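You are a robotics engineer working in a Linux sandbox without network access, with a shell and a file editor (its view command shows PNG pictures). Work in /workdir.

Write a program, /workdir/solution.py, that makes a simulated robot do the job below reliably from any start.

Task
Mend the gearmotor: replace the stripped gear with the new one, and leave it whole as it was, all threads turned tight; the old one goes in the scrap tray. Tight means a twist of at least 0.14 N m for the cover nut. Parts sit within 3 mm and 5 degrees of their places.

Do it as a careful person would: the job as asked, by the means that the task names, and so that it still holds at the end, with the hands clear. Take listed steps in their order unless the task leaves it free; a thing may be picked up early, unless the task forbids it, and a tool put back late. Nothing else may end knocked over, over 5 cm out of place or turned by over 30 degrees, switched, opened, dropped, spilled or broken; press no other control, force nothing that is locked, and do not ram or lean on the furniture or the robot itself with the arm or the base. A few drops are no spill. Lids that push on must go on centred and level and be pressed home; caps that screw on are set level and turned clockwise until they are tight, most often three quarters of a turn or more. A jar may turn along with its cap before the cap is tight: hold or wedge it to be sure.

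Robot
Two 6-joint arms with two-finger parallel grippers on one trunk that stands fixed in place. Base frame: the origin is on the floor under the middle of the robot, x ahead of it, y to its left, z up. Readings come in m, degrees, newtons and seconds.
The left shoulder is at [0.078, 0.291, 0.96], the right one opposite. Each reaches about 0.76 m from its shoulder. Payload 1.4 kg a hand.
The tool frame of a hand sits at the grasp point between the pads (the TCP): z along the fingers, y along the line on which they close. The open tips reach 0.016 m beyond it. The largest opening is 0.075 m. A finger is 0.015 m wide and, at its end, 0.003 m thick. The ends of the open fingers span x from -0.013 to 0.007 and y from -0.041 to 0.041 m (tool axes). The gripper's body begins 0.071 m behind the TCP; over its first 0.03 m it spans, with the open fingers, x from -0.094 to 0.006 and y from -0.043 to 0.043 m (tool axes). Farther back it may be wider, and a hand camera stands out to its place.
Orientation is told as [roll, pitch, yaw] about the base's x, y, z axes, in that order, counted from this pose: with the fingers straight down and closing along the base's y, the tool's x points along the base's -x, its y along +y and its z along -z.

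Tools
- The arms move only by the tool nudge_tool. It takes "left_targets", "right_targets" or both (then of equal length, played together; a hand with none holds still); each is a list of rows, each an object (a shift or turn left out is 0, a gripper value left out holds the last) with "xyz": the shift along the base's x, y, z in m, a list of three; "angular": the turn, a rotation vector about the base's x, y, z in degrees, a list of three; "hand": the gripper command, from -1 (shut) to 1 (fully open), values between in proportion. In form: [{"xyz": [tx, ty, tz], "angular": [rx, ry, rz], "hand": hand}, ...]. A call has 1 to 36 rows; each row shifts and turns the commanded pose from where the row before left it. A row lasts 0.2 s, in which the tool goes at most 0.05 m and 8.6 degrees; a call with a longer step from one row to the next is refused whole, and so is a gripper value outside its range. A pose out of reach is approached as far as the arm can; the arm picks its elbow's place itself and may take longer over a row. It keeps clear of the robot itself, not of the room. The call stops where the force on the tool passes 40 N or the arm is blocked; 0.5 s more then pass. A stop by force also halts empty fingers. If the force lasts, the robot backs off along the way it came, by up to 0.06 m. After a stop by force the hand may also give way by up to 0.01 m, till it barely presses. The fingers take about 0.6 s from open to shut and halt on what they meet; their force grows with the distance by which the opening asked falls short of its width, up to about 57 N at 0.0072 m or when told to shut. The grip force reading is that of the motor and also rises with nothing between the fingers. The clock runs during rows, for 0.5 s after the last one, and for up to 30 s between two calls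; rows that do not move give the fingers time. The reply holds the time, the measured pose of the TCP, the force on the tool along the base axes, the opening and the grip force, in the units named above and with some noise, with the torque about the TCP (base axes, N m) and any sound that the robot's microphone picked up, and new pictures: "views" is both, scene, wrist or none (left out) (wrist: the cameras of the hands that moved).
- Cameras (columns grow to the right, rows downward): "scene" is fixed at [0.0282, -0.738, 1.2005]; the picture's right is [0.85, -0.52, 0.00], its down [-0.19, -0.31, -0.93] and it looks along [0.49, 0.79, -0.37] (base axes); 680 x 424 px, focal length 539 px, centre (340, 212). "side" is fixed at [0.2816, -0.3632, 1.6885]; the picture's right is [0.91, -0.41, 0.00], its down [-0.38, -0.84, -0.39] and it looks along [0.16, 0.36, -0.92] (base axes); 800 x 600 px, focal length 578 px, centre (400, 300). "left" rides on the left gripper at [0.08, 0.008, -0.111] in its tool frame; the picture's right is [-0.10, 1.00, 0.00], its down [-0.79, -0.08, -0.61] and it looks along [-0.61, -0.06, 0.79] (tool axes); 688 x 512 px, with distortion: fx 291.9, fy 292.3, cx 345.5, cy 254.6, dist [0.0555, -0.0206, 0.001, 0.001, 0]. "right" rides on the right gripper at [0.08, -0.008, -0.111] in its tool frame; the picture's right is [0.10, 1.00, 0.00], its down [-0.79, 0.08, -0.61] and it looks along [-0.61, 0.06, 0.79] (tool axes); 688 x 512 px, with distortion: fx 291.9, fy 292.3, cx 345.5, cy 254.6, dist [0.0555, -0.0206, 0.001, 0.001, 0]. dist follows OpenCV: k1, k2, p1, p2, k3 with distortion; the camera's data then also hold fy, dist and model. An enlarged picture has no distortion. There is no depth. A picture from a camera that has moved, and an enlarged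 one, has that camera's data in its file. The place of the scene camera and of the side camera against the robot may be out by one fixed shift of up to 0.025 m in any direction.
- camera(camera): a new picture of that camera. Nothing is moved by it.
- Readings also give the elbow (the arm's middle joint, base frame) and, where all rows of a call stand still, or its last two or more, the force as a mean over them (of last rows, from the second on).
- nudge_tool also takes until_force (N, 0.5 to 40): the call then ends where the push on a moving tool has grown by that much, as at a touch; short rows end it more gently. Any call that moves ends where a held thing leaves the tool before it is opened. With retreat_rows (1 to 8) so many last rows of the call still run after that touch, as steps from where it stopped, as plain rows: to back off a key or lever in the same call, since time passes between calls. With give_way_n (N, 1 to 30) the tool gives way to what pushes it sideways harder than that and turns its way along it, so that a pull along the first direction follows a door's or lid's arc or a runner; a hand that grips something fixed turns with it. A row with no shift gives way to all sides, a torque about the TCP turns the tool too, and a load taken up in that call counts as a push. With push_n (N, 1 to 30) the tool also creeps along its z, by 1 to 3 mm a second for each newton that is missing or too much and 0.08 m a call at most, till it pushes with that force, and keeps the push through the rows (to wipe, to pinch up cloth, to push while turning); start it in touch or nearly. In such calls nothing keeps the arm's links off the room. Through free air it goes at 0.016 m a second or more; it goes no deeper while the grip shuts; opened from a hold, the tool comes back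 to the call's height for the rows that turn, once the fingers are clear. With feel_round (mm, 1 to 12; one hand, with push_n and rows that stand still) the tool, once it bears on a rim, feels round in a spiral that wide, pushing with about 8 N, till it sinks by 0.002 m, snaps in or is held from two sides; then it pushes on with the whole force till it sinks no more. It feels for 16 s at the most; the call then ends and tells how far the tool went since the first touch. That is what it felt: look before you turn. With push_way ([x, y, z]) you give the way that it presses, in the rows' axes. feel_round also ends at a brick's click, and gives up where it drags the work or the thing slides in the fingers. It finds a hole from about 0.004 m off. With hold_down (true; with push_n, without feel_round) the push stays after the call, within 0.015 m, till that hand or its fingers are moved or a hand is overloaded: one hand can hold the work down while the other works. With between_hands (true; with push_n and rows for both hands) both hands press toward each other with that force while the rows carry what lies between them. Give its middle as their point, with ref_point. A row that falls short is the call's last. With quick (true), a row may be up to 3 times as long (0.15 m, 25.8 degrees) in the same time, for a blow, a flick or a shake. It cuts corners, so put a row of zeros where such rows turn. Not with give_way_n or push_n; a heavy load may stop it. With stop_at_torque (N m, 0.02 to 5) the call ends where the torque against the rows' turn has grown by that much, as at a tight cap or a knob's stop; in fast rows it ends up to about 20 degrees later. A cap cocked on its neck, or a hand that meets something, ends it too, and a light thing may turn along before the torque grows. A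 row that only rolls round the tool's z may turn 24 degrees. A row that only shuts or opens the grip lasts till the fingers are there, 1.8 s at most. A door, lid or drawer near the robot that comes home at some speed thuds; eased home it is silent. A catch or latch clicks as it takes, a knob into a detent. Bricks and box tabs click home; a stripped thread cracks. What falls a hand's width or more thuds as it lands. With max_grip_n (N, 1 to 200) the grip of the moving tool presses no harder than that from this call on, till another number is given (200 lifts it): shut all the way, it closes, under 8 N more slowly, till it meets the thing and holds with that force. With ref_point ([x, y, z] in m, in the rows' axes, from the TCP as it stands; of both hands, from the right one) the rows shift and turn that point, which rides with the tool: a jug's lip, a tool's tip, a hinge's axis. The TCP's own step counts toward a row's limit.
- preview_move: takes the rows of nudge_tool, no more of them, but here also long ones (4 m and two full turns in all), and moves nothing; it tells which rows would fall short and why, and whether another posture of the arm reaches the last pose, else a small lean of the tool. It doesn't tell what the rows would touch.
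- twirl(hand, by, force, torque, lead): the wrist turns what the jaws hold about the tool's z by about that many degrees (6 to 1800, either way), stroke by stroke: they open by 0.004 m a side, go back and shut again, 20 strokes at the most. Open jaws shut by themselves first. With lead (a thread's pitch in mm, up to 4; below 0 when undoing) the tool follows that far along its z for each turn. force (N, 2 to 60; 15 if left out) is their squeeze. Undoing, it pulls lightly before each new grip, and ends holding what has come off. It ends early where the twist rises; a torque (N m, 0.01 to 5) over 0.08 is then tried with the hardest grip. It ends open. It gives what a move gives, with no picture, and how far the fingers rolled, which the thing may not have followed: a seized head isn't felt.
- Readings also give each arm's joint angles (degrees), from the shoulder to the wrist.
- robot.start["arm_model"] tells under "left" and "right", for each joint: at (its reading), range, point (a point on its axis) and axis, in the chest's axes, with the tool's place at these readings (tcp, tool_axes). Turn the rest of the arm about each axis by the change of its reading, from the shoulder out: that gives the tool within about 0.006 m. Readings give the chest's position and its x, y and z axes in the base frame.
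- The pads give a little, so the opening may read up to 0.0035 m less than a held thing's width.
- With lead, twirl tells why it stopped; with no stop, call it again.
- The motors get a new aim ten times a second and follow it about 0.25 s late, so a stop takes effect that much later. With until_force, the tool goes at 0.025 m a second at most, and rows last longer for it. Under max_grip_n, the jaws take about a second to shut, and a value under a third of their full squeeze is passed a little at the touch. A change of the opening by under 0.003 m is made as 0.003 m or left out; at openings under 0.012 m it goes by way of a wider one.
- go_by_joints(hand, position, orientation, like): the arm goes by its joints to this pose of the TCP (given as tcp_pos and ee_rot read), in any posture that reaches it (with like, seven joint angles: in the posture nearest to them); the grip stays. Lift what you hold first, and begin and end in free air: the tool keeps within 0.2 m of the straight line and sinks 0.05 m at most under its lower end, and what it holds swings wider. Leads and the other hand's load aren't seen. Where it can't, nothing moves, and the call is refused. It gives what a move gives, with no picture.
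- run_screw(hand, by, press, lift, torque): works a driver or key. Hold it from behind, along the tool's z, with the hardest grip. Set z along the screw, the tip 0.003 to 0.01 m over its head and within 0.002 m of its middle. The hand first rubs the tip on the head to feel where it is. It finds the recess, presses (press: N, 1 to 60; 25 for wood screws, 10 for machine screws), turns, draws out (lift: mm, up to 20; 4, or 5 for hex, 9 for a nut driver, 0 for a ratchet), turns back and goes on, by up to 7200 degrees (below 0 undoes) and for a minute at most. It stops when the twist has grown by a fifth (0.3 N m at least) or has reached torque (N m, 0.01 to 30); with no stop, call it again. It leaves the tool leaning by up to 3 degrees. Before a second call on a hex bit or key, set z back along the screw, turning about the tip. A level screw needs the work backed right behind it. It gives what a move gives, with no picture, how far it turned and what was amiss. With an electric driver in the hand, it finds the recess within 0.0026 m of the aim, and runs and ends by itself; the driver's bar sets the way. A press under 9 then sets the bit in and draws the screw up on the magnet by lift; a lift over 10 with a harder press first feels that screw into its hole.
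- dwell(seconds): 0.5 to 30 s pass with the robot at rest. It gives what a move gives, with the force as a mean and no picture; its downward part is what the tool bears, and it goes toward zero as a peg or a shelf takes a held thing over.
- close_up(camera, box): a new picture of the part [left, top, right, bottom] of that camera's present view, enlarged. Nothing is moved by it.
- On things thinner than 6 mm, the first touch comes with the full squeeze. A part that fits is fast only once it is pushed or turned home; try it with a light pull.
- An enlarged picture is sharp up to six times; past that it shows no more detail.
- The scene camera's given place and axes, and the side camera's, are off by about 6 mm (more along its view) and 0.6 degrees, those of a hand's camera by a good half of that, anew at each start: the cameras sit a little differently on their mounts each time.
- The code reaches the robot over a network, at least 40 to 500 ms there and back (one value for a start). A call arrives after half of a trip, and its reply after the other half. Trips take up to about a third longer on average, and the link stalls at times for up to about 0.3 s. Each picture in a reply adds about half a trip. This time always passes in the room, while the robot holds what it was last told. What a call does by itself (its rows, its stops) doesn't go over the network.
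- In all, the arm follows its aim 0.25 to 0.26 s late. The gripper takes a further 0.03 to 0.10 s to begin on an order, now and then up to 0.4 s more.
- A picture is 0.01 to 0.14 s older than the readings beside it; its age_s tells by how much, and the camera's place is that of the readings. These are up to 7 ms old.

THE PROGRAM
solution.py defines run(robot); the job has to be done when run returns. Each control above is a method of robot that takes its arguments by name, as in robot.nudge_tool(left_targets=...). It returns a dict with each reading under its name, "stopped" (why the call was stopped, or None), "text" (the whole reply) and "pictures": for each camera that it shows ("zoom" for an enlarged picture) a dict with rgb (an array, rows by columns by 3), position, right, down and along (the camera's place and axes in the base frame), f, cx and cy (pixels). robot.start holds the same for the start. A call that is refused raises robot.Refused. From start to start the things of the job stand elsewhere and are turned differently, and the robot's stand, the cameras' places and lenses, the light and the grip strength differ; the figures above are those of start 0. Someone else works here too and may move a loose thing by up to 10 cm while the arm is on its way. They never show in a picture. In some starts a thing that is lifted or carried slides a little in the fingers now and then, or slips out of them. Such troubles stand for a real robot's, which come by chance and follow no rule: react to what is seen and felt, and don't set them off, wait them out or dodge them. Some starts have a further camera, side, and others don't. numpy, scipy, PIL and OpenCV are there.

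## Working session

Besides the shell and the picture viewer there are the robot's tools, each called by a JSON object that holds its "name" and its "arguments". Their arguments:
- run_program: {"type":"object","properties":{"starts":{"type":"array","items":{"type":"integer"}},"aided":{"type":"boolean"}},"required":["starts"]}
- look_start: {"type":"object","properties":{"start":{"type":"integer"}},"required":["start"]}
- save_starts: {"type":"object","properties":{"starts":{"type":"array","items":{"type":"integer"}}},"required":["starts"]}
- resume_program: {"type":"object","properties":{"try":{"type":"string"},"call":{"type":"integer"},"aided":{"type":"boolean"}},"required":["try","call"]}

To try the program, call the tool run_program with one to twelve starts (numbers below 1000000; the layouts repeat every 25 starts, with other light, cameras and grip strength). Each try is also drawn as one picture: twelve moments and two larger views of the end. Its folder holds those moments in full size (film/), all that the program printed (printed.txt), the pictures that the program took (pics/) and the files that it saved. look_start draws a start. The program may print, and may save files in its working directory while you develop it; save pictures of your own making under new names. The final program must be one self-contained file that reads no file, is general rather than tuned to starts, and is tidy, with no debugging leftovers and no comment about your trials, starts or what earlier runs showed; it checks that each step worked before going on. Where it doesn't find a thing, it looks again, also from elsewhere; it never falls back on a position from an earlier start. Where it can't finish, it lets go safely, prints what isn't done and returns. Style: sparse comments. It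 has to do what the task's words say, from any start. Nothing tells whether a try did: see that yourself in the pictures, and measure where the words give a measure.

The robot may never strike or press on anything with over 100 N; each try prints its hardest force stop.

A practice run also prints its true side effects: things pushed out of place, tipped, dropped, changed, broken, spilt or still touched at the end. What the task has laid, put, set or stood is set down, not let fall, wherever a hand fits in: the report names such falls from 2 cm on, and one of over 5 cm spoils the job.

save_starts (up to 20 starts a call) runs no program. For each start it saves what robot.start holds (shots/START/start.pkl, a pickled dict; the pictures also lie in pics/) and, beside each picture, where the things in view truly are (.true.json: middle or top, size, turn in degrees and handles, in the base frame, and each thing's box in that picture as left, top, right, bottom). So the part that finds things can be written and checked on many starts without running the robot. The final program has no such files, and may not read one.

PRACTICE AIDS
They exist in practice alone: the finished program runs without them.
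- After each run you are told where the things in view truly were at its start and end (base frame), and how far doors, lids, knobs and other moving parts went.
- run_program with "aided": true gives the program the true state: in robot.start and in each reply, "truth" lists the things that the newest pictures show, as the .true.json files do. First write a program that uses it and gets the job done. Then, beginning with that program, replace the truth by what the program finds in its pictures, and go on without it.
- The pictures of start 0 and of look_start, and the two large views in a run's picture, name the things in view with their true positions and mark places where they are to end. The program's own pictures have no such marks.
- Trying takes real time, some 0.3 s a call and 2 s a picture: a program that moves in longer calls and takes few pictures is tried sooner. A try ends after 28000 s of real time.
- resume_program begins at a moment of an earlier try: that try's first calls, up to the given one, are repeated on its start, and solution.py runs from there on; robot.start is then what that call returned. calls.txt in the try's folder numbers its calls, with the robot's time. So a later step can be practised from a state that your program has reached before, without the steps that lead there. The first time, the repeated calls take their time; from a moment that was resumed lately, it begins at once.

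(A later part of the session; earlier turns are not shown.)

View /tmp/m_scene.png

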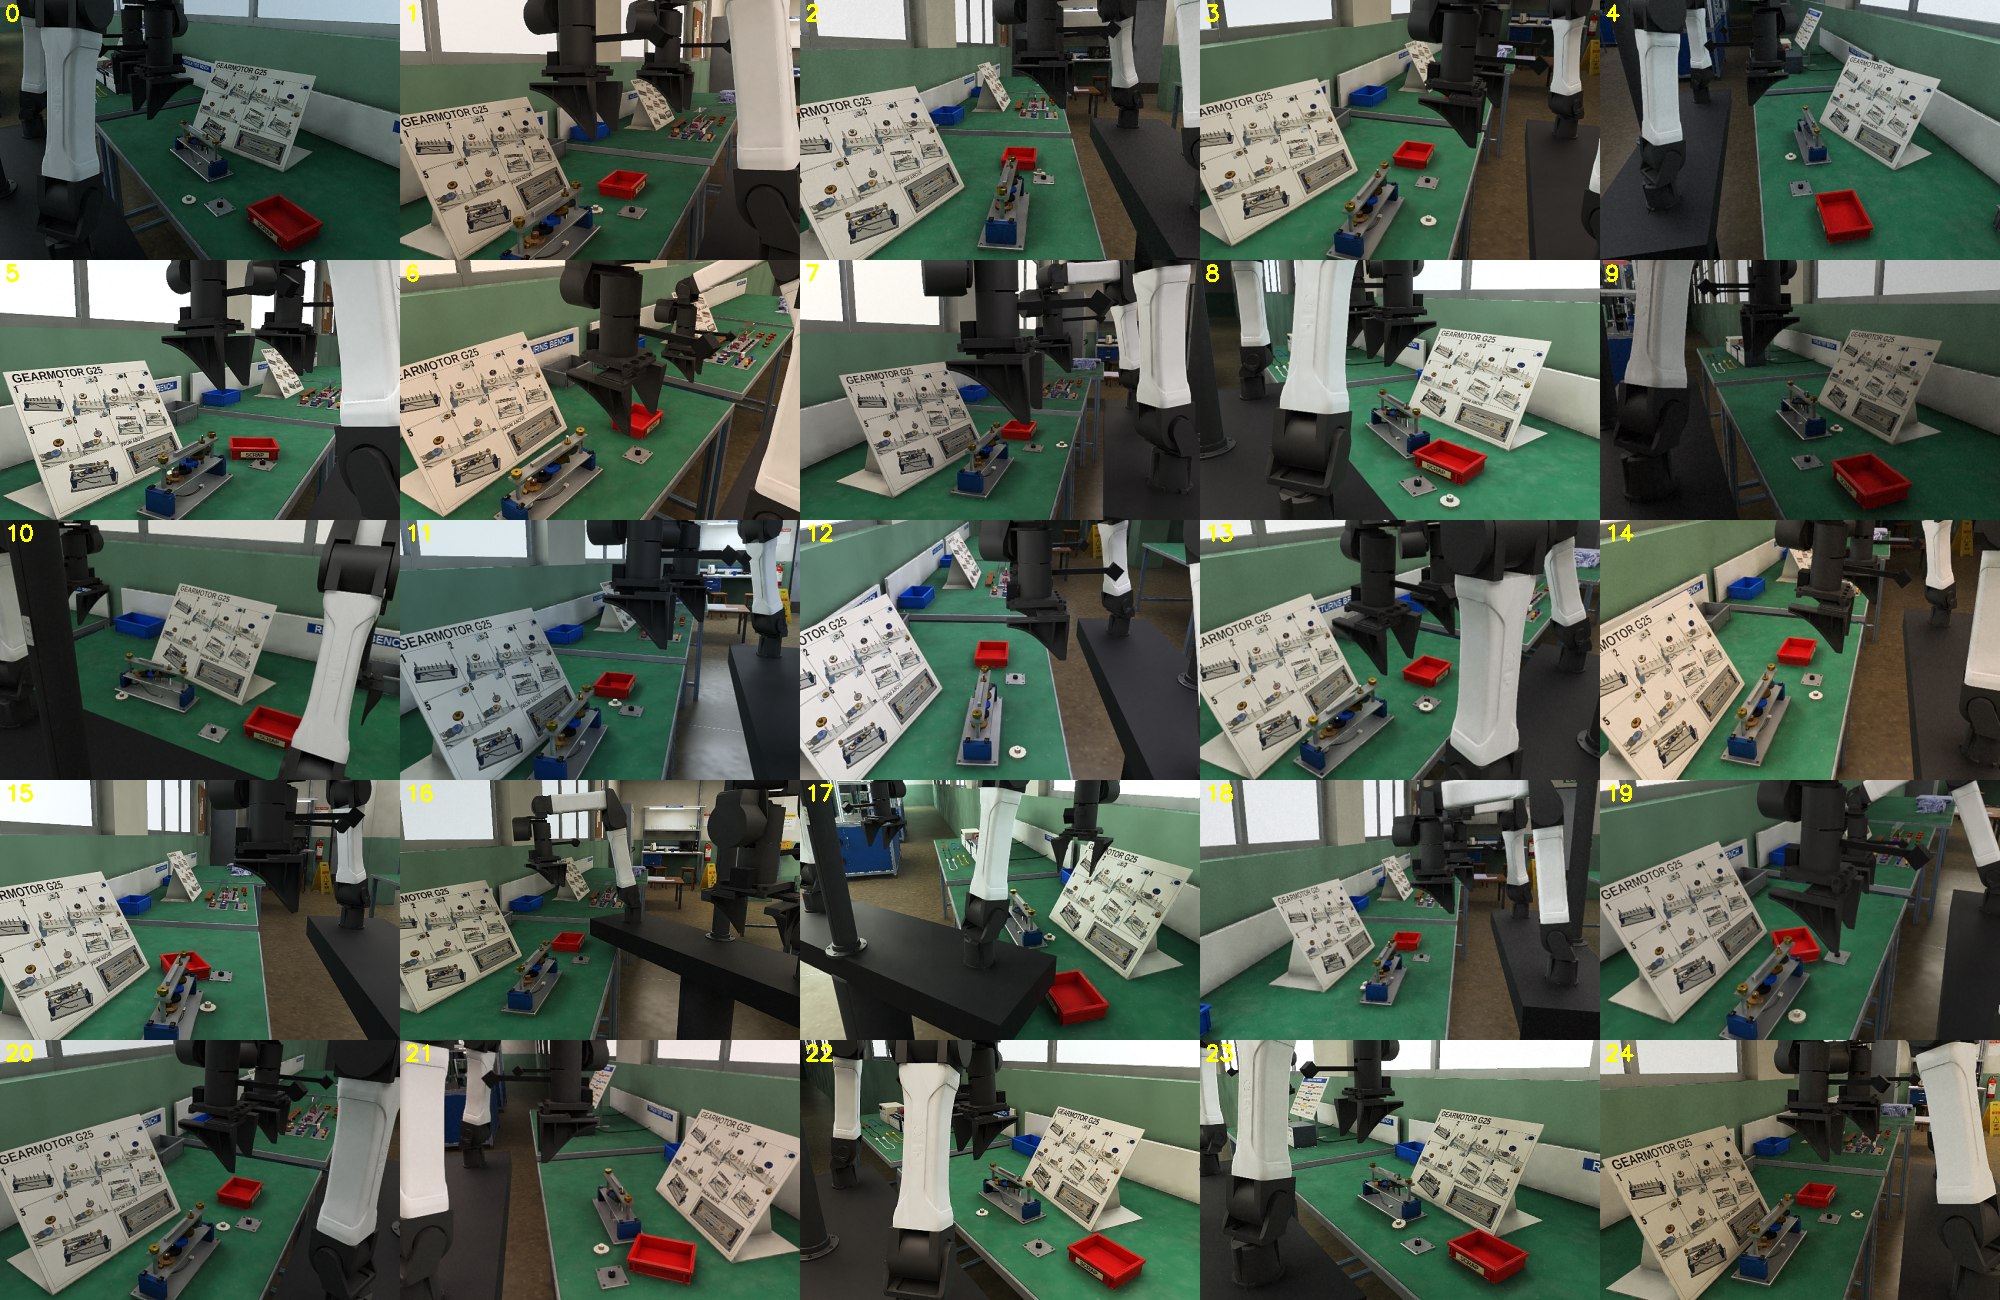

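```bash
cd /workdir; cat > solution.py <<'EOF'
import numpy as np
def proj(p, X):
    d=np.array(X)-p['position']
    return np.array([p['cx']+p['f']*d@p['right']/(d@p['along']), p['cy']+p['f']*d@p['down']/(d@p['along'])])
def run(robot):
    s=robot.start
    th={t['name']:t for t in s['truth']}
    print(s['truth'])
    c=np.array(th['gear cover plate']['centre'])
    for cam in ('scene','side'):
        p=s['pictures'][cam]
        H,W=p['rgb'].shape[:2]
        def box(X,r):
            u=proj(p,X); 
            l=int(np.clip(u[0]-r,0,W-2*r)); t=int(np.clip(u[1]-r*H/W,0,H-2*r*H/W))
            return [l,t,l+2*r,int(t+2*r*H/W)]
        r=robot.close_up(camera=cam,box=box(c-[0,0,0.03],110))
        print({k:v for k,v in r.items() if k!='pictures'})
        print({k:(v if k!='rgb' else v.shape) for k,v in r['pictures']['zoom'].items()})
        robot.close_up(camera=cam,box=box(c+[0,0.06,-0.03],55))
        robot.close_up(camera=cam,box=box(c+[0,-0.06,-0.03],55))
        robot.close_up(camera=cam,box=box(th['new gear']['centre'],50))
        robot.close_up(camera=cam,box=box([0.69,0.12,0.87],170))
EOF
```

```text
(no output)
```

{"name": "run_program", "arguments": {"starts": [20], "aided": true}}

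```text
start 20: the program ran to its end; ended at 1 s after 10 calls; force stops 0; side effects: none; picture: runs/003_start20/film.png
truly, at the start (base frame, m): new gear middle [0.387, -0.011, 0.747], turned -34.0 degrees; black gear middle [0.41, 0.211, 0.807], turned -90.0 degrees; blue gear middle [0.41, 0.185, 0.814], turned -90.0 degrees; gold gear middle [0.41, 0.158, 0.821], turned -90.0 degrees; output gear middle [0.41, 0.129, 0.839], turned -90.0 degrees; gear cover plate middle [0.41, 0.18, 0.841], turned -90.0 degrees; cover nut middle [0.41, 0.278, 0.845], turned -90.0 degrees; cover nut middle [0.41, 0.082, 0.845], turned -90.0 degrees; stripped gear middle [0.41, 0.237, 0.8], turned -90.0 degrees; scrap tray top [0.41, -0.2, 0.744], turned -90.0 degrees; scrap tray middle [0.41, -0.2, 0.757], turned -90.0 degrees; leaflet middle [0.66, 0.161, 0.873], turned -99.0 degrees
truly, at the end (base frame, m): new gear middle [0.387, -0.011, 0.747], turned -34.0 degrees; black gear middle [0.41, 0.211, 0.807], turned -90.0 degrees; blue gear middle [0.41, 0.185, 0.814], turned -90.0 degrees; gold gear middle [0.41, 0.158, 0.821], turned -90.0 degrees; output gear middle [0.41, 0.129, 0.839], turned -90.0 degrees; gear cover plate middle [0.41, 0.18, 0.841], turned -90.0 degrees; cover nut middle [0.41, 0.278, 0.845], turned -90.0 degrees; cover nut middle [0.41, 0.082, 0.845], turned -90.0 degrees; stripped gear middle [0.41, 0.237, 0.8], turned -90.0 degrees; scrap tray top [0.41, -0.2, 0.744], turned -90.0 degrees; scrap tray middle [0.41, -0.2, 0.757], turned -90.0 degrees; leaflet middle [0.66, 0.161, 0.873], turned -99.0 degrees
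13, 0.1, 0.035], 'yaw': -90.0, 'tilt': 0, 'foot_top_z': [0.74, 0.775]}, {'name': 'leaflet', 'centre': [0.66, 0.161, 0.873], 'size': [0.42, 0.193, 0.265], 'yaw': -99.0, 'tilt': 0, 'foot_top_z': [0.74, 1.005]}]}
{'position': array([0.0745, 0.7396, 1.2408]), 'right': array([-0.8887, -0.4586,  0.    ]), 'down': array([-0.1791,  0.3471, -0.9206]), 'along': array([ 0.4222, -0.8181, -0.3906]), 'f': 1800.3, 'cx': 438.9, 'cy': -117.2, 'age_s': 0.065, 'rgb': (424, 680, 3)}
{'stopped': None, 'text': '3.64 times; it has an f, cx and cy of its own', '3.64 times; it has an f, cx and cy of its own': '', 'truth': [{'name': 'new gear', 'centre': [0.387, -0.011, 0.747], 'size': [0.036, 0.036, 0.015], 'yaw': -34.0, 'tilt': 0, 'foot_top_z': [0.74, 0.755]}, {'name': 'black gear', 'centre': [0.41, 0.211, 0.807], 'size': [0.038, 0.038, 0.015], 'yaw': -90.0, 'tilt': 0, 'foot_top_z': [0.8, 0.815]}, {'name': 'blue gear', 'centre': [0.41, 0.185, 0.814], 'size': [0.04, 0.04, 0.015], 'yaw': -90.0, 'tilt': 0, 'foot_top_z': [0.807, 0.822]}, {'name': 'gold gear', 'centre': [0.41, 0.158, 0.821], 'size': [0.041, 0.041, 0.015], 'yaw': -90.0, 'tilt': 0, 'foot_top_z': [0.814, 0.829]}, {'name': 'output gear', 'centre': [0.41, 0.129, 0.839], 'size': [0.043, 0.043, 0.036], 'yaw': -90.0, 'tilt': 0, 'foot_top_z': [0.821, 0.857]}, {'name': 'gear cover plate', 'centre': [0.41, 0.18, 0.841], 'size': [0.216, 0.028, 0.016], 'yaw': -90.0, 'tilt': 0, 'foot_top_z': [0.833, 0.849]}, {'name': 'cover nut', 'centre': [0.41, 0.278, 0.845], 'size': [0.02, 0.02, 0.013], 'yaw': -90.0, 'tilt': 0, 'foot_top_z': [0.839, 0.852]}, {'name': 'cover nut', 'centre': [0.41, 0.082, 0.845], 'size': [0.02, 0.02, 0.013], 'yaw': -90.0, 'tilt': 0, 'foot_top_z': [0.839, 0.852]}, {'name': 'stripped gear', 'centre': [0.41, 0.237, 0.8], 'size': [0.036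, 0.036, 0.015], 'yaw': -90.0, 'tilt': 0, 'foot_top_z': [0.793, 0.808]}, {'name': 'scrap tray', 'top': [0.41, -0.2, 0.744], 'size': [0.118, 0.088], 'yaw': -90.0}, {'name': 'scrap tray', 'centre': [0.41, -0.2, 0.757], 'size': [0.13, 0.1, 0.035], 'yaw': -90.0, 'tilt': 0, 'foot_top_z': [0.74, 0.775]}, {'name': 'leaflet', 'centre': [0.66, 0.161, 0.873], 'size': [0.42, 0.193, 0.265], 'yaw': -99.0, 'tilt': 0, 'foot_top_z': [0.74, 1.005]}]}
{'position': array([ 0.5764, -0.2024,  1.6996]), 'right': array([0.7789, 0.6271, 0.    ]), 'down': array([ 0.5694, -0.7072, -0.419 ]), 'along': array([-0.2628,  0.3264, -0.908 ]), 'f': 2546.2, 'cx': 112.7, 'cy': 283.6, 'age_s': 0.104, 'rgb': (600, 800, 3)}
```

```bash
cd /workdir; ls runs/003_start20 runs/003_start20/*/; cat runs/003_start20/calls.txt; python3 -c "
import cv2,glob,numpy as np
fs=sorted(glob.glob('runs/003_start20/pics/*zoom*.png'))
print(fs)
ims=[cv2.imread(f) for f in fs]
cv2.imwrite('/tmp/a.png',np.vstack([np.hstack(ims[0:2]),np.hstack(ims[2:4])]))
cv2.imwrite('/tmp/b.png',np.vstack([np.hstack(ims[5:7]),np.hstack(ims[7:9])]))
cv2.imwrite('/tmp/c.png',cv2.resize(ims[4],None,fx=2,fy=2,interpolation=cv2.INTER_CUBIC))
"
```

```text
runs/003_start20:
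calls.txt
film
film.png
pics
printed.txt
solution.py

runs/003_start20/film/:
00_0s.png
01_0s.png
02_0s.png
03_0s.png
04_0s.png
05_0s.png
06_1s.png
07_1s.png
08_1s.png
09_1s.png
10_1s.png
11_1s.png

runs/003_start20/pics/:
000_left.json
000_left.png
000_right.json
000_right.png
000_scene.json
000_scene.png
000_side.json
000_side.png
001_zoom.json
001_zoom.png
002_zoom.json
002_zoom.png
003_zoom.json
003_zoom.png
004_zoom.json
004_zoom.png
005_zoom.json
005_zoom.png
006_zoom.json
006_zoom.png
007_zoom.json
007_zoom.png
008_zoom.json
008_zoom.png
009_zoom.json
009_zoom.png
010_zoom.json
010_zoom.png
1 0.1 s close_up
2 0.2 s close_up
3 0.2 s close_up
4 0.3 s close_up
5 0.4 s close_up
6 0.5 s close_up
7 0.6 s close_up
8 0.7 s close_up
9 0.8 s close_up
10 0.8 s close_up
['runs/003_start20/pics/001_zoom.png', 'runs/003_start20/pics/002_zoom.png', 'runs/003_start20/pics/003_zoom.png', 'runs/003_start20/pics/004_zoom.png', 'runs/003_start20/pics/005_zoom.png', 'runs/003_start20/pics/006_zoom.png', 'runs/003_start20/pics/007_zoom.png', 'runs/003_start20/pics/008_zoom.png', 'runs/003_start20/pics/009_zoom.png', 'runs/003_start20/pics/010_zoom.png']
```

View /tmp/a.png

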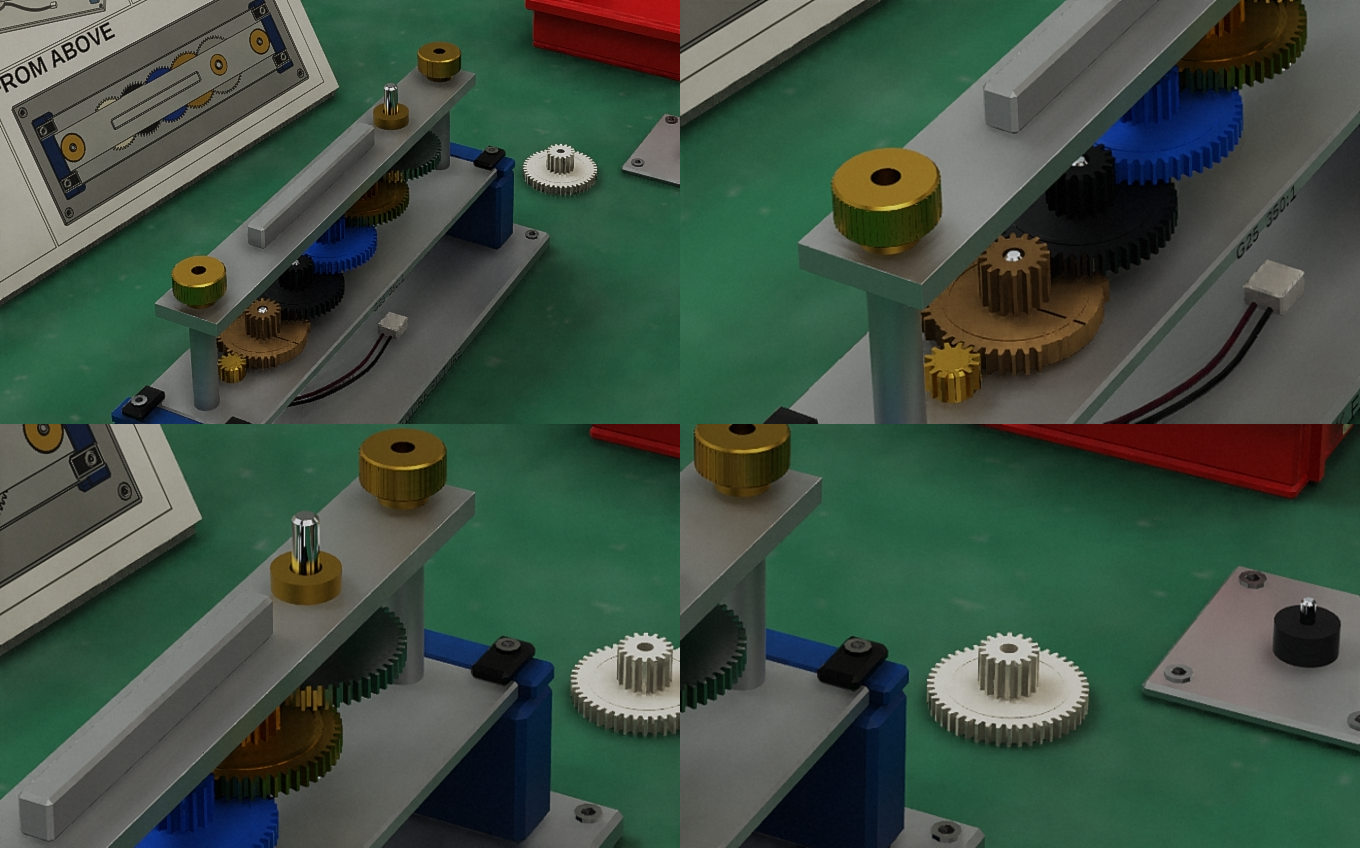

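View /tmp/b.png

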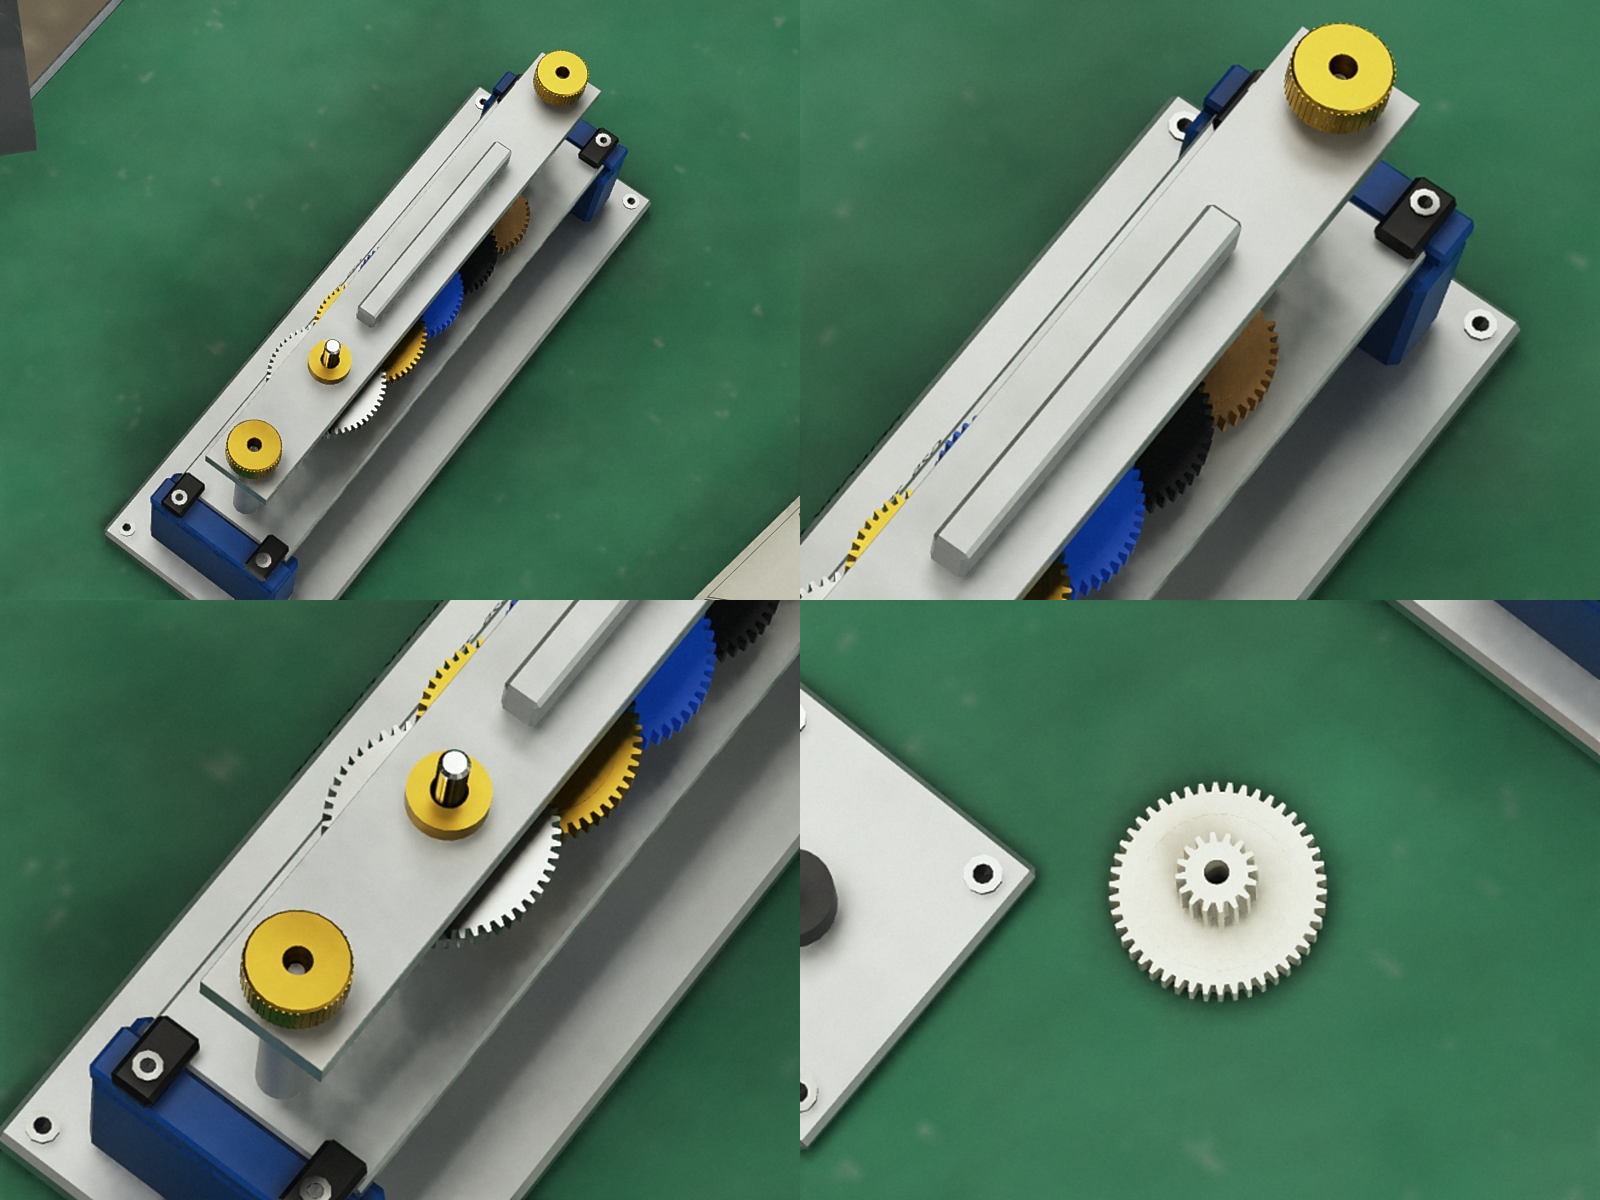

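View /tmp/c.png

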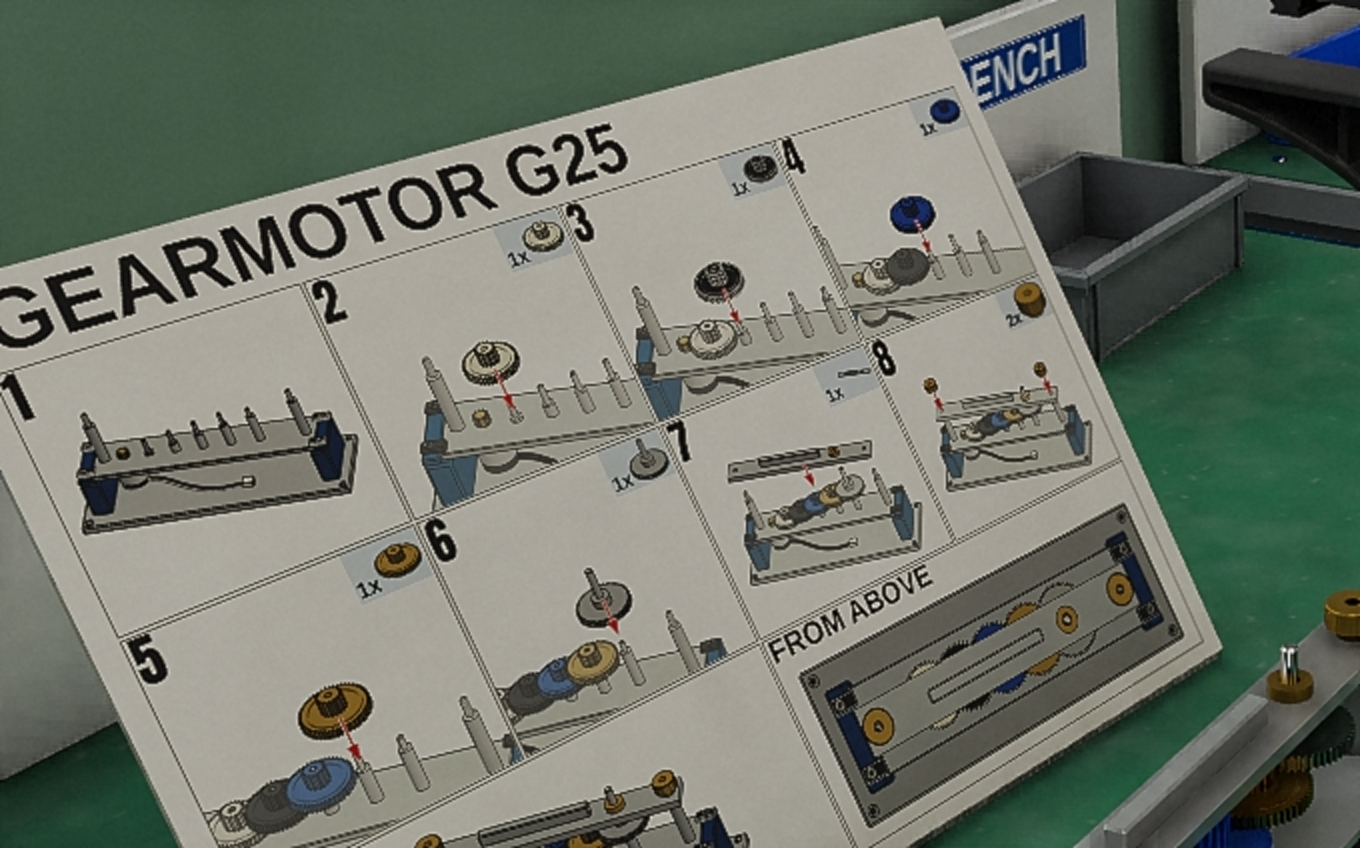

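```bash
mkdir -p /workdir/dev; cd /workdir
cat > solution.py <<'EOF'
import numpy as np, pickle, os, sys
from scipy.spatial.transform import Rotation as Rot
R0=np.diag([-1.,1,-1])
def rpy(a): return Rot.from_euler('xyz',a,degrees=True).as_matrix()@R0
LOG=[]
def run(robot):
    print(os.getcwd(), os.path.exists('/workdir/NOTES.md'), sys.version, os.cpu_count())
    s=robot.start
    h='left'
    P=np.array(s[h+'_tcp_pos']); R=rpy(s[h+'_ee_rot'])
    st={'P':P,'R':R}
    def go(p,Rn,hand=None,n=None,still=1,**kw):
        dp=np.array(p)-st['P']; dr=Rot.from_matrix(Rn@st['R'].T).as_rotvec(degrees=True)
        n=n or int(max(1,np.ceil(np.linalg.norm(dp)/0.02),np.ceil(np.linalg.norm(dr)/6)))
        rows=[{'xyz':list(dp/n),'angular':list(dr/n)} for _ in range(n)]+[{} for _ in range(still)]
        if hand is not None: rows[0]['hand']=hand
        r=robot.nudge_tool(**{h+'_targets':rows},**kw)
        st['P']=np.array(p);st['R']=Rn
        LOG.append((st['P'].copy(),Rn.copy(),{k:v for k,v in r.items() if k!='pictures'}))
        print('cmd',np.round(p,4),'err mm',np.round((np.array(r[h+'_tcp_pos'])-p)*1000,1),r[h+'_ee_rot'],r[h+'_joint angles'],r[h+'_contact_force'],r[h+'_width'],r['stopped'],r['time'])
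        return r
    Ry=rpy([0,0,-90])
    r=go([0.41,0.18,0.95],Ry,views='both')
    print(r['text'])
    r=go([0.41,0.18,0.90],Ry,views='both')
    robot.close_up(camera='left',box=[230,170,460,340])
    r=go([0.41,0.18,0.90],Ry,hand=-0.6,still=4,views='both')
    robot.close_up(camera='left',box=[230,170,460,340])
    r=go([0.41,0.18,0.90],Ry,hand=-1,still=4,views='wrist')
    robot.close_up(camera='left',box=[288,212,402,297])
    p0=np.array([0.41,0.18,0.92])
    go(p0,Ry)
    for ax in range(3):
        print('axis',ax)
        p=p0.copy()
        for d in [2]*6+[-2]*10+[2]*4:
            p[ax]+=d/1000
            go(p.copy(),Ry)
    r=robot.dwell(seconds=5); print(r['text'])
    pickle.dump(LOG,open('log.pkl','wb'))
EOF
```

```text
(no output)
```

{"name": "run_program", "arguments": {"starts": [20]}}

```text
start 20: the program ran to its end; ended at 74 s after 69 calls; force stops 0; side effects: none; picture: runs/004_start20/film.png
truly, at the start (base frame, m): new gear middle [0.387, -0.011, 0.747], turned -34.0 degrees; black gear middle [0.41, 0.211, 0.807], turned -90.0 degrees; blue gear middle [0.41, 0.185, 0.814], turned -90.0 degrees; gold gear middle [0.41, 0.158, 0.821], turned -90.0 degrees; output gear middle [0.41, 0.129, 0.839], turned -90.0 degrees; gear cover plate middle [0.41, 0.18, 0.841], turned -90.0 degrees; cover nut middle [0.41, 0.278, 0.845], turned -90.0 degrees; cover nut middle [0.41, 0.082, 0.845], turned -90.0 degrees; stripped gear middle [0.41, 0.237, 0.8], turned -90.0 degrees; scrap tray top [0.41, -0.2, 0.744], turned -90.0 degrees; scrap tray middle [0.41, -0.2, 0.757], turned -90.0 degrees; leaflet middle [0.66, 0.161, 0.873], turned -99.0 degrees
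truly, at the end (base frame, m): new gear middle [0.387, -0.011, 0.747], turned -34.0 degrees; black gear middle [0.41, 0.211, 0.807], turned -90.0 degrees; blue gear middle [0.41, 0.185, 0.814], turned -90.0 degrees; gold gear middle [0.41, 0.158, 0.821], turned -90.0 degrees; output gear middle [0.41, 0.129, 0.839], turned -90.0 degrees; gear cover plate middle [0.41, 0.18, 0.841], turned -90.0 degrees; cover nut middle [0.41, 0.278, 0.845], turned -90.0 degrees; cover nut middle [0.41, 0.082, 0.845], turned -90.0 degrees; stripped gear middle [0.41, 0.237, 0.8], turned -90.0 degrees; scrap tray top [0.41, -0.2, 0.744], turned -90.0 degrees; leaflet middle [0.66, 0.161, 0.873], turned -99.0 degrees; scrap tray middle [0.41, -0.2, 0.757], turned -90.0 degrees
26.2, 0.0, 84.7, 69.3, 90.1, -64.7] [1.0, -0.3, 0.4] 0.0 None 56.8
cmd [0.41  0.18  0.926] err mm [-1.1 -0.5 -1.5] [-0.1, 0.2, -90.0] [25.3, 26.1, 0.0, 85.0, 69.0, 90.1, -64.7] [0.9, -0.5, -0.2] 0.0 None 57.7
cmd [0.41  0.18  0.924] err mm [-0.4 -0.5 -0.7] [0.0, 0.1, -90.0] [25.2, 26.1, 0.0, 85.3, 68.6, 90.1, -64.7] [0.2, -1.0, -0.7] 0.0 None 58.7
cmd [0.41  0.18  0.922] err mm [ 0.  -0.6  0.1] [0.2, 0.0, -89.9] [25.2, 26.1, 0.0, 85.5, 68.2, 90.1, -64.7] [0.8, -0.3, 1.1] 0.0 None 59.6
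cmd [0.41 0.18 0.92] err mm [ 0.   0.1 -0.6] [0.2, 0.0, -89.9] [25.1, 26.2, 0.0, 86.2, 67.5, 90.1, -64.8] [1.1, -0.4, 0.2] 0.0 None 60.6
cmd [0.41  0.18  0.918] err mm [-0.9 -0.1 -0.7] [0.1, 0.1, -90.0] [25.2, 26.1, 0.0, 86.6, 67.2, 90.1, -64.7] [-0.4, 1.3, -0.6] 0.0 None 61.5
cmd [0.41  0.18  0.916] err mm [-0.4  0.2  0.2] [0.2, 0.0, -89.9] [25.2, 26.1, 0.0, 86.9, 66.8, 90.1, -64.8] [-0.1, -0.5, 0.2] 0.0 None 62.5
cmd [0.41  0.18  0.914] err mm [-0.5  0.   0.7] [0.3, 0.0, -89.9] [25.2, 26.1, 0.0, 87.2, 66.4, 90.1, -64.8] [-0.2, -0.1, 0.7] 0.0 None 63.5
cmd [0.41  0.18  0.912] err mm [ 0.4 -0.3  2.4] [0.5, -0.1, -89.9] [25.2, 26.2, 0.0, 87.2, 66.1, 90.1, -64.8] [0.3, -0.6, 1.0] 0.0 None 64.4
cmd [0.41  0.18  0.914] err mm [ 0.5 -0.1  0.5] [0.4, -0.1, -89.9] [25.1, 26.2, 0.0, 87.2, 66.2, 90.1, -64.8] [-1.0, 0.4, 0.0] 0.0 None 65.4
cmd [0.41  0.18  0.916] err mm [ 0.  -0.2 -0.8] [0.3, 0.0, -90.0] [25.2, 26.2, 0.0, 87.0, 66.5, 90.1, -64.8] [-0.9, 0.2, -1.0] 0.0 None 66.3
cmd [0.41  0.18  0.918] err mm [ 0.2 -0.6 -1.8] [0.3, 0.0, -90.0] [25.2, 26.2, 0.0, 86.7, 66.8, 90.1, -64.8] [-0.5, 0.5, 0.8] 0.0 None 67.3
cmd [0.41 0.18 0.92] err mm [ 0.5 -0.5 -1.3] [0.3, 0.0, -90.0] [25.2, 26.2, 0.0, 86.2, 67.3, 90.1, -64.8] [-1.1, 0.3, -0.1] 0.0 None 68.2
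time: 73.8
left_tcp_pos: [0.4106, 0.1795, 0.9188]
left_ee_rot: [0.3, 0.0, -90.0]
left_contact_force: [-0.7, -0.2, -0.4]
left_mean force: [-0.57, 0.11, -0.22]
left_torque: [0.03, -0.02, 0.01]
left_width: 0.0
left_grasp_force: 41.2
left_joint angles: [25.2, 26.2, 0.0, 86.2, 67.3, 90.1, -64.8]
left_elbow: [0.1839, 0.2419, 1.1968]
right_tcp_pos: [0.2675, -0.0522, 1.0115]
right_ee_rot: [-0.1, 0.2, 0.2]
right_contact_force: [0.5, 0.1, -0.6]
right_mean force: [0.04, 0.07, -0.1]
right_torque: [0.01, -0.01, 0.0]
right_width: 0.075
right_grasp_force: 0.1
right_joint angles: [44.6, 18.9, 0.0, 75.4, 86.0, 89.9, 44.3]
right_elbow: [0.1348, -0.226, 1.2101]
chest position: [0.0, -0.0, 0.96]
chest axes: [[1.0, 0.0, 0.0], [0.0, 1.0, 0.0], [0.0, 0.0, 1.0]]
```

```bash
cd /workdir; ls runs/004_start20 runs/004_start20/pics | grep -v json | tr '\n' ' '; head -75 runs/004_start20/printed.txt | cut -c1-170; python3 -c "
import cv2,glob,numpy as np
d='runs/004_start20/pics/'
fs=sorted(glob.glob(d+'*left.png')+glob.glob(d+'*zoom.png'))[1:]
print(fs)
ims=[cv2.resize(cv2.imread(f),(688,512)) for f in fs]
cv2.imwrite('/tmp/a.png',np.vstack([np.hstack(ims[0:3]),np.hstack([ims[3],ims[4],ims[6]])]))
"
```

```text
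runs/004_start20: calls.txt film film.png log.pkl pics printed.txt solution.py  runs/004_start20/pics: 000_left.png 000_right.png 000_scene.png 000_side.png 001_left.png 001_scene.png 002_left.png 002_scene.png 003_zoom.png 004_left.png 004_scene.png 005_zoom.png 006_left.png 007_zoom.png /workdir/runs/004_start20 True 3.13.15 (main, Aug  5 2026, 12:25:43) [GCC 15.3.0] 2
cmd [0.41 0.18 0.95] err mm [-1.4  1.5  0.7] [-0.3, 0.2, -89.9] [25.0, 25.6, 0.0, 79.8, 74.9, 90.0, -64.9] [-1.8, 0.5, -0.5] 0.075 None 4.0
time: 4.0
left_tcp_pos: [0.4086, 0.1815, 0.9507]
left_ee_rot: [-0.3, 0.2, -89.9]
left_contact_force: [-1.8, 0.5, -0.5]
left_torque: [-0.02, 0.05, 0.01]
left_width: 0.075
left_grasp_force: 0.1
left_joint angles: [25.0, 25.6, 0.0, 79.8, 74.9, 90.0, -64.9]
left_elbow: [0.1818, 0.243, 1.198]
right_tcp_pos: [0.2674, -0.0522, 1.0114]
right_ee_rot: [-0.1, 0.2, 0.2]
right_contact_force: [-1.0, 0.7, -0.1]
right_torque: [0.02, 0.01, 0.01]
right_width: 0.075
right_grasp_force: 0.0
right_joint angles: [44.6, 18.9, 0.0, 75.4, 86.0, 89.9, 44.3]
right_elbow: [0.1348, -0.226, 1.2101]
left joints allow a turn about the tool's z of: [50.0, -190.0]
chest position: [0.0, -0.0, 0.96]
chest axes: [[1.0, 0.0, 0.0], [0.0, 1.0, 0.0], [0.0, 0.0, 1.0]]
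cmd [0.41 0.18 0.9 ] err mm [-0.8  0.4  1.3] [0.4, -0.2, -89.9] [25.1, 26.5, 0.0, 89.8, 63.3, 90.0, -64.8] [0.8, -0.4, 0.8] 0.075 None 5.4
cmd [0.41 0.18 0.9 ] err mm [-1.4  0.3 -1. ] [0.2, 0.0, -89.9] [25.2, 26.7, 0.0, 90.1, 63.0, 90.1, -64.7] [0.3, 0.1, 0.0] 0.0147 None 7.5
cmd [0.41 0.18 0.9 ] err mm [-1.3  0.3 -1.1] [0.2, 0.0, -89.9] [25.2, 26.7, 0.0, 90.1, 63.0, 90.1, -64.7] [-0.3, 0.3, 0.3] 0.0 None 9.4
cmd [0.41 0.18 0.92] err mm [-2.   0.5 -5.2] [-0.2, 0.2, -90.0] [25.2, 26.3, 0.0, 87.0, 67.0, 90.1, -64.7] [-1.1, 1.1, -1.8] 0.0 None 10.7
axis 0
cmd [0.412 0.18  0.92 ] err mm [-0.8 -0.5 -1.2] [0.3, 0.0, -89.9] [25.1, 26.3, 0.0, 86.0, 67.4, 90.1, -64.8] [1.1, 0.0, -0.2] 0.0 None 11.7
cmd [0.414 0.18  0.92 ] err mm [-1.  -0.2 -0.1] [0.4, -0.1, -89.9] [25.0, 26.6, 0.0, 85.3, 67.7, 90.1, -64.9] [-1.6, 0.5, -0.7] 0.0 None 12.6
cmd [0.416 0.18  0.92 ] err mm [-1.3 -0.8 -0.7] [0.4, -0.1, -89.9] [25.0, 27.0, 0.0, 84.8, 67.8, 90.1, -64.9] [-1.5, -0.3, -0.9] 0.0 None 13.6
cmd [0.418 0.18  0.92 ] err mm [-0.6 -1.  -0.1] [0.4, -0.1, -89.9] [24.8, 27.5, 0.0, 83.9, 68.1, 90.1, -65.1] [-1.2, -0.1, -0.1] 0.0 None 14.5
cmd [0.42 0.18 0.92] err mm [-0.7 -0.7 -0.1] [0.5, -0.1, -89.9] [24.7, 27.9, 0.0, 83.4, 68.2, 90.1, -65.2] [-0.3, 0.5, -0.1] 0.0 None 15.5
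cmd [0.422 0.18  0.92 ] err mm [-0.3 -0.4  0. ] [0.5, -0.1, -89.8] [24.5, 28.3, 0.0, 82.8, 68.5, 90.1, -65.4] [-1.3, 0.3, -1.5] 0.0 None 16.4
cmd [0.42 0.18 0.92] err mm [ 1.6 -0.6  0. ] [0.5, -0.1, -89.9] [24.5, 28.3, 0.0, 82.8, 68.4, 90.1, -65.4] [0.4, 0.5, 0.7] 0.0 None 17.4
cmd [0.418 0.18  0.92 ] err mm [ 1.   0.2 -2.1] [0.0, 0.1, -89.9] [24.6, 28.3, 0.0, 83.4, 68.4, 90.1, -65.3] [1.5, -0.3, -1.0] 0.0 None 18.4
cmd [0.416 0.18  0.92 ] err mm [ 1.   0.4 -2.6] [-0.1, 0.2, -90.0] [24.7, 27.9, 0.0, 84.0, 68.3, 90.1, -65.3] [-0.2, -0.3, -0.4] 0.0 None 19.3
cmd [0.414 0.18  0.92 ] err mm [ 1.5  0.4 -2.8] [-0.1, 0.2, -90.0] [24.8, 27.6, 0.0, 84.5, 68.1, 90.1, -65.2] [0.9, -0.9, -0.3] 0.0 None 20.3
cmd [0.412 0.18  0.92 ] err mm [ 1.2  0.9 -2.4] [-0.1, 0.2, -89.9] [24.8, 27.1, 0.0, 85.2, 67.9, 90.1, -65.1] [1.1, -0.6, 0.3] 0.0 None 21.2
cmd [0.41 0.18 0.92] err mm [ 0.2  0.9 -1.8] [-0.1, 0.2, -89.9] [25.0, 26.5, 0.0, 85.9, 67.8, 90.1, -65.0] [0.9, -0.8, 0.5] 0.0 None 22.2
cmd [0.408 0.18  0.92 ] err mm [ 0.7  1.2 -2.2] [-0.2, 0.2, -89.9] [25.1, 26.2, 0.0, 86.4, 67.6, 90.1, -64.9] [0.4, -0.6, 0.8] 0.0 None 23.1
cmd [0.406 0.18  0.92 ] err mm [ 0.6  1.5 -1.7] [-0.1, 0.2, -90.0] [25.1, 25.7, 0.0, 87.0, 67.5, 90.1, -64.8] [1.1, -0.1, 1.0] 0.0 None 24.1
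cmd [0.404 0.18  0.92 ] err mm [ 0.3  1.2 -1.5] [-0.1, 0.2, -90.0] [25.4, 25.2, 0.0, 87.7, 67.2, 90.1, -64.6] [1.3, 0.5, 0.5] 0.0 None 25.0
cmd [0.402 0.18  0.92 ] err mm [ 0.4  1.7 -2.1] [-0.2, 0.2, -90.0] [25.4, 24.9, 0.0, 88.3, 67.1, 90.1, -64.6] [0.3, -0.6, 0.2] 0.0 None 26.0
cmd [0.404 0.18  0.92 ] err mm [-1.3  1.7 -1.8] [-0.2, 0.2, -90.0] [25.4, 24.9, 0.0, 88.2, 67.1, 90.1, -64.6] [-0.7, 0.3, 0.0] 0.0 None 27.0
cmd [0.406 0.18  0.92 ] err mm [-2.6  1.8 -1.1] [0.0, 0.1, -89.9] [25.3, 24.9, 0.0, 88.0, 67.1, 90.1, -64.6] [0.0, 0.2, -0.9] 0.0 None 27.9
cmd [0.408 0.18  0.92 ] err mm [-0.7  1.1 -0.1] [0.3, 0.0, -89.8] [25.1, 25.4, 0.0, 87.1, 67.2, 90.1, -64.6] [-3.2, 1.9, -0.8] 0.0 None 28.9
cmd [0.41 0.18 0.92] err mm [-1.5  0.3 -0.3] [0.4, -0.1, -89.8] [25.2, 25.7, 0.0, 86.8, 67.2, 90.1, -64.6] [-1.0, 0.4, 0.2] 0.0 None 29.8
axis 1
cmd [0.41  0.182 0.92 ] err mm [-0.7 -0.5 -0.2] [0.3, 0.0, -89.9] [25.0, 25.7, 0.0, 86.7, 67.3, 90.1, -64.9] [-0.2, -0.8, -0.1] 0.0 None 30.8
cmd [0.41  0.184 0.92 ] err mm [-0.2 -1.  -0.2] [0.4, 0.0, -89.9] [24.7, 25.7, 0.0, 86.7, 67.3, 90.1, -65.1] [-0.1, -0.7, -0.3] 0.0 None 31.7
cmd [0.41  0.186 0.92 ] err mm [ 0.1 -1.6 -0.6] [0.3, 0.0, -89.9] [24.6, 25.7, 0.0, 86.8, 67.3, 90.1, -65.3] [0.0, 0.0, 0.8] 0.0 None 32.7
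cmd [0.41  0.188 0.92 ] err mm [-0.1 -0.8 -1.4] [0.1, 0.1, -89.8] [24.2, 25.7, 0.0, 87.0, 67.2, 90.1, -65.7] [0.2, -0.1, -0.3] 0.0 None 33.6
cmd [0.41 0.19 0.92] err mm [ 0.  -1.  -1.9] [0.0, 0.1, -89.9] [23.9, 25.6, 0.0, 87.2, 67.2, 90.1, -66.0] [0.6, -0.4, 0.5] 0.0 None 34.6
cmd [0.41  0.192 0.92 ] err mm [ 0.2 -1.  -1.7] [0.0, 0.1, -89.9] [23.7, 25.4, 0.0, 87.4, 67.2, 90.1, -66.3] [0.5, -0.9, -0.5] 0.0 None 35.6
cmd [0.41 0.19 0.92] err mm [-0.2  0.2 -1.5] [0.0, 0.1, -90.0] [23.8, 25.4, 0.0, 87.4, 67.2, 90.1, -66.2] [0.3, 0.7, 0.3] 0.0 None 36.5
cmd [0.41  0.188 0.92 ] err mm [-0.7  1.1 -1.7] [0.0, 0.1, -90.0] [24.0, 25.4, 0.0, 87.4, 67.2, 90.1, -66.1] [-0.4, 0.3, -0.2] 0.0 None 37.5
cmd [0.41  0.186 0.92 ] err mm [-0.7  1.6 -1. ] [0.1, 0.1, -90.0] [24.2, 25.4, 0.0, 87.3, 67.2, 90.1, -65.8] [-0.3, 0.9, -0.6] 0.0 None 38.4
cmd [0.41  0.184 0.92 ] err mm [-1.1  2.2 -0.9] [0.1, 0.1, -90.0] [24.4, 25.4, 0.0, 87.2, 67.2, 90.1, -65.6] [-1.3, -0.2, -0.5] 0.0 None 39.4
cmd [0.41  0.182 0.92 ] err mm [-0.1  1.6 -0.3] [0.4, 0.0, -90.0] [24.7, 25.6, 0.0, 86.8, 67.2, 90.1, -65.3] [-0.7, 0.5, 0.3] 0.0 None 40.4
cmd [0.41 0.18 0.92] err mm [-0.4  1.4  0.1] [0.4, -0.1, -89.9] [25.0, 25.7, 0.0, 86.5, 67.4, 90.1, -65.0] [-0.1, 1.2, -1.1] 0.0 None 41.3
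cmd [0.41  0.178 0.92 ] err mm [-0.5  1.1 -0.2] [0.3, 0.0, -90.0] [25.3, 26.0, 0.0, 86.2, 67.5, 90.1, -64.6] [-1.9, 1.7, -1.4] 0.0 None 42.3
cmd [0.41  0.176 0.92 ] err mm [0.4 1.  0.7] [0.4, -0.1, -90.0] [25.6, 26.2, 0.0, 85.7, 67.6, 90.1, -64.4] [0.5, 1.0, -0.6] 0.0 None 43.2
cmd [0.41  0.174 0.92 ] err mm [0.4 1.  0.1] [0.4, -0.1, -90.0] [25.8, 26.4, 0.0, 85.5, 67.7, 90.1, -64.2] [-1.3, 1.0, 0.3] 0.0 None 44.2
cmd [0.41  0.172 0.92 ] err mm [ 0.4  1.2 -0.2] [0.4, -0.1, -90.0] [26.0, 26.6, 0.0, 85.3, 67.7, 90.1, -64.0] [0.2, 0.5, -0.1] 0.0 None 45.1
cmd [0.41  0.174 0.92 ] err mm [ 0.4  0.1 -0.1] [0.4, -0.1, -89.9] [25.9, 26.6, 0.0, 85.3, 67.7, 90.1, -64.0] [-0.1, 0.0, 0.1] 0.0 None 46.1
cmd [0.41  0.176 0.92 ] err mm [ 0.8 -1.2 -0.4] [0.4, -0.1, -89.9] [25.8, 26.6, 0.0, 85.3, 67.7, 90.1, -64.1] [0.7, -1.4, 0.2] 0.0 None 47.2
cmd [0.41  0.178 0.92 ] err mm [ 0.2 -1.9 -1. ] [0.2, 0.0, -89.9] [25.6, 26.6, 0.0, 85.5, 67.7, 90.1, -64.3] [0.0, -0.1, 0.0] 0.0 None 48.2
cmd [0.41 0.18 0.92] err mm [ 0.1 -2.1 -1.4] [0.1, 0.1, -89.9] [25.4, 26.5, 0.0, 85.8, 67.7, 90.1, -64.5] [1.9, 0.3, 0.0] 0.0 None 49.1
axis 2
cmd [0.41  0.18  0.922] err mm [-0.7 -2.  -2.3] [0.1, 0.1, -90.0] [25.5, 26.3, 0.0, 85.8, 67.9, 90.1, -64.6] [1.6, -0.5, 0.3] 0.0 None 50.1
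cmd [0.41  0.18  0.924] err mm [-0.7 -0.6 -3.7] [-0.1, 0.2, -89.9] [25.3, 26.4, 0.0, 85.6, 68.2, 90.1, -64.6] [-0.2, -1.1, -1.2] 0.0 None 51.0
cmd [0.41  0.18  0.926] err mm [-0.6 -0.9 -4.5] [-0.1, 0.2, -89.9] [25.3, 26.4, 0.0, 85.3, 68.5, 90.1, -64.6] [-0.7, -1.2, -0.8] 0.0 None 52.0
cmd [0.41  0.18  0.928] err mm [-1.4 -0.2 -4.2] [-0.2, 0.2, -90.0] [25.3, 26.2, 0.0, 85.0, 69.0, 90.1, -64.7] [-1.5, 0.6, -0.5] 0.0 None 52.9
cmd [0.41 0.18 0.93] err mm [-0.8 -0.3 -4. ] [-0.1, 0.2, -89.9] [25.2, 26.2, 0.0, 84.6, 69.4, 90.1, -64.7] [-0.5, -0.3, -0.4] 0.0 None 53.9
cmd [0.41  0.18  0.932] err mm [-0.3 -0.3 -4.2] [-0.1, 0.2, -89.9] [25.2, 26.2, 0.0, 84.2, 69.8, 90.1, -64.7] [-0.2, -0.3, -0.4] 0.0 None 54.8
['runs/004_start20/pics/001_left.png', 'runs/004_start20/pics/002_left.png', 'runs/004_start20/pics/003_zoom.png', 'runs/004_start20/pics/004_left.png', 'runs/004_start20/pics/005_zoom.png', 'runs/004_start20/pics/006_left.png', 'runs/004_start20/pics/007_zoom.png']
```

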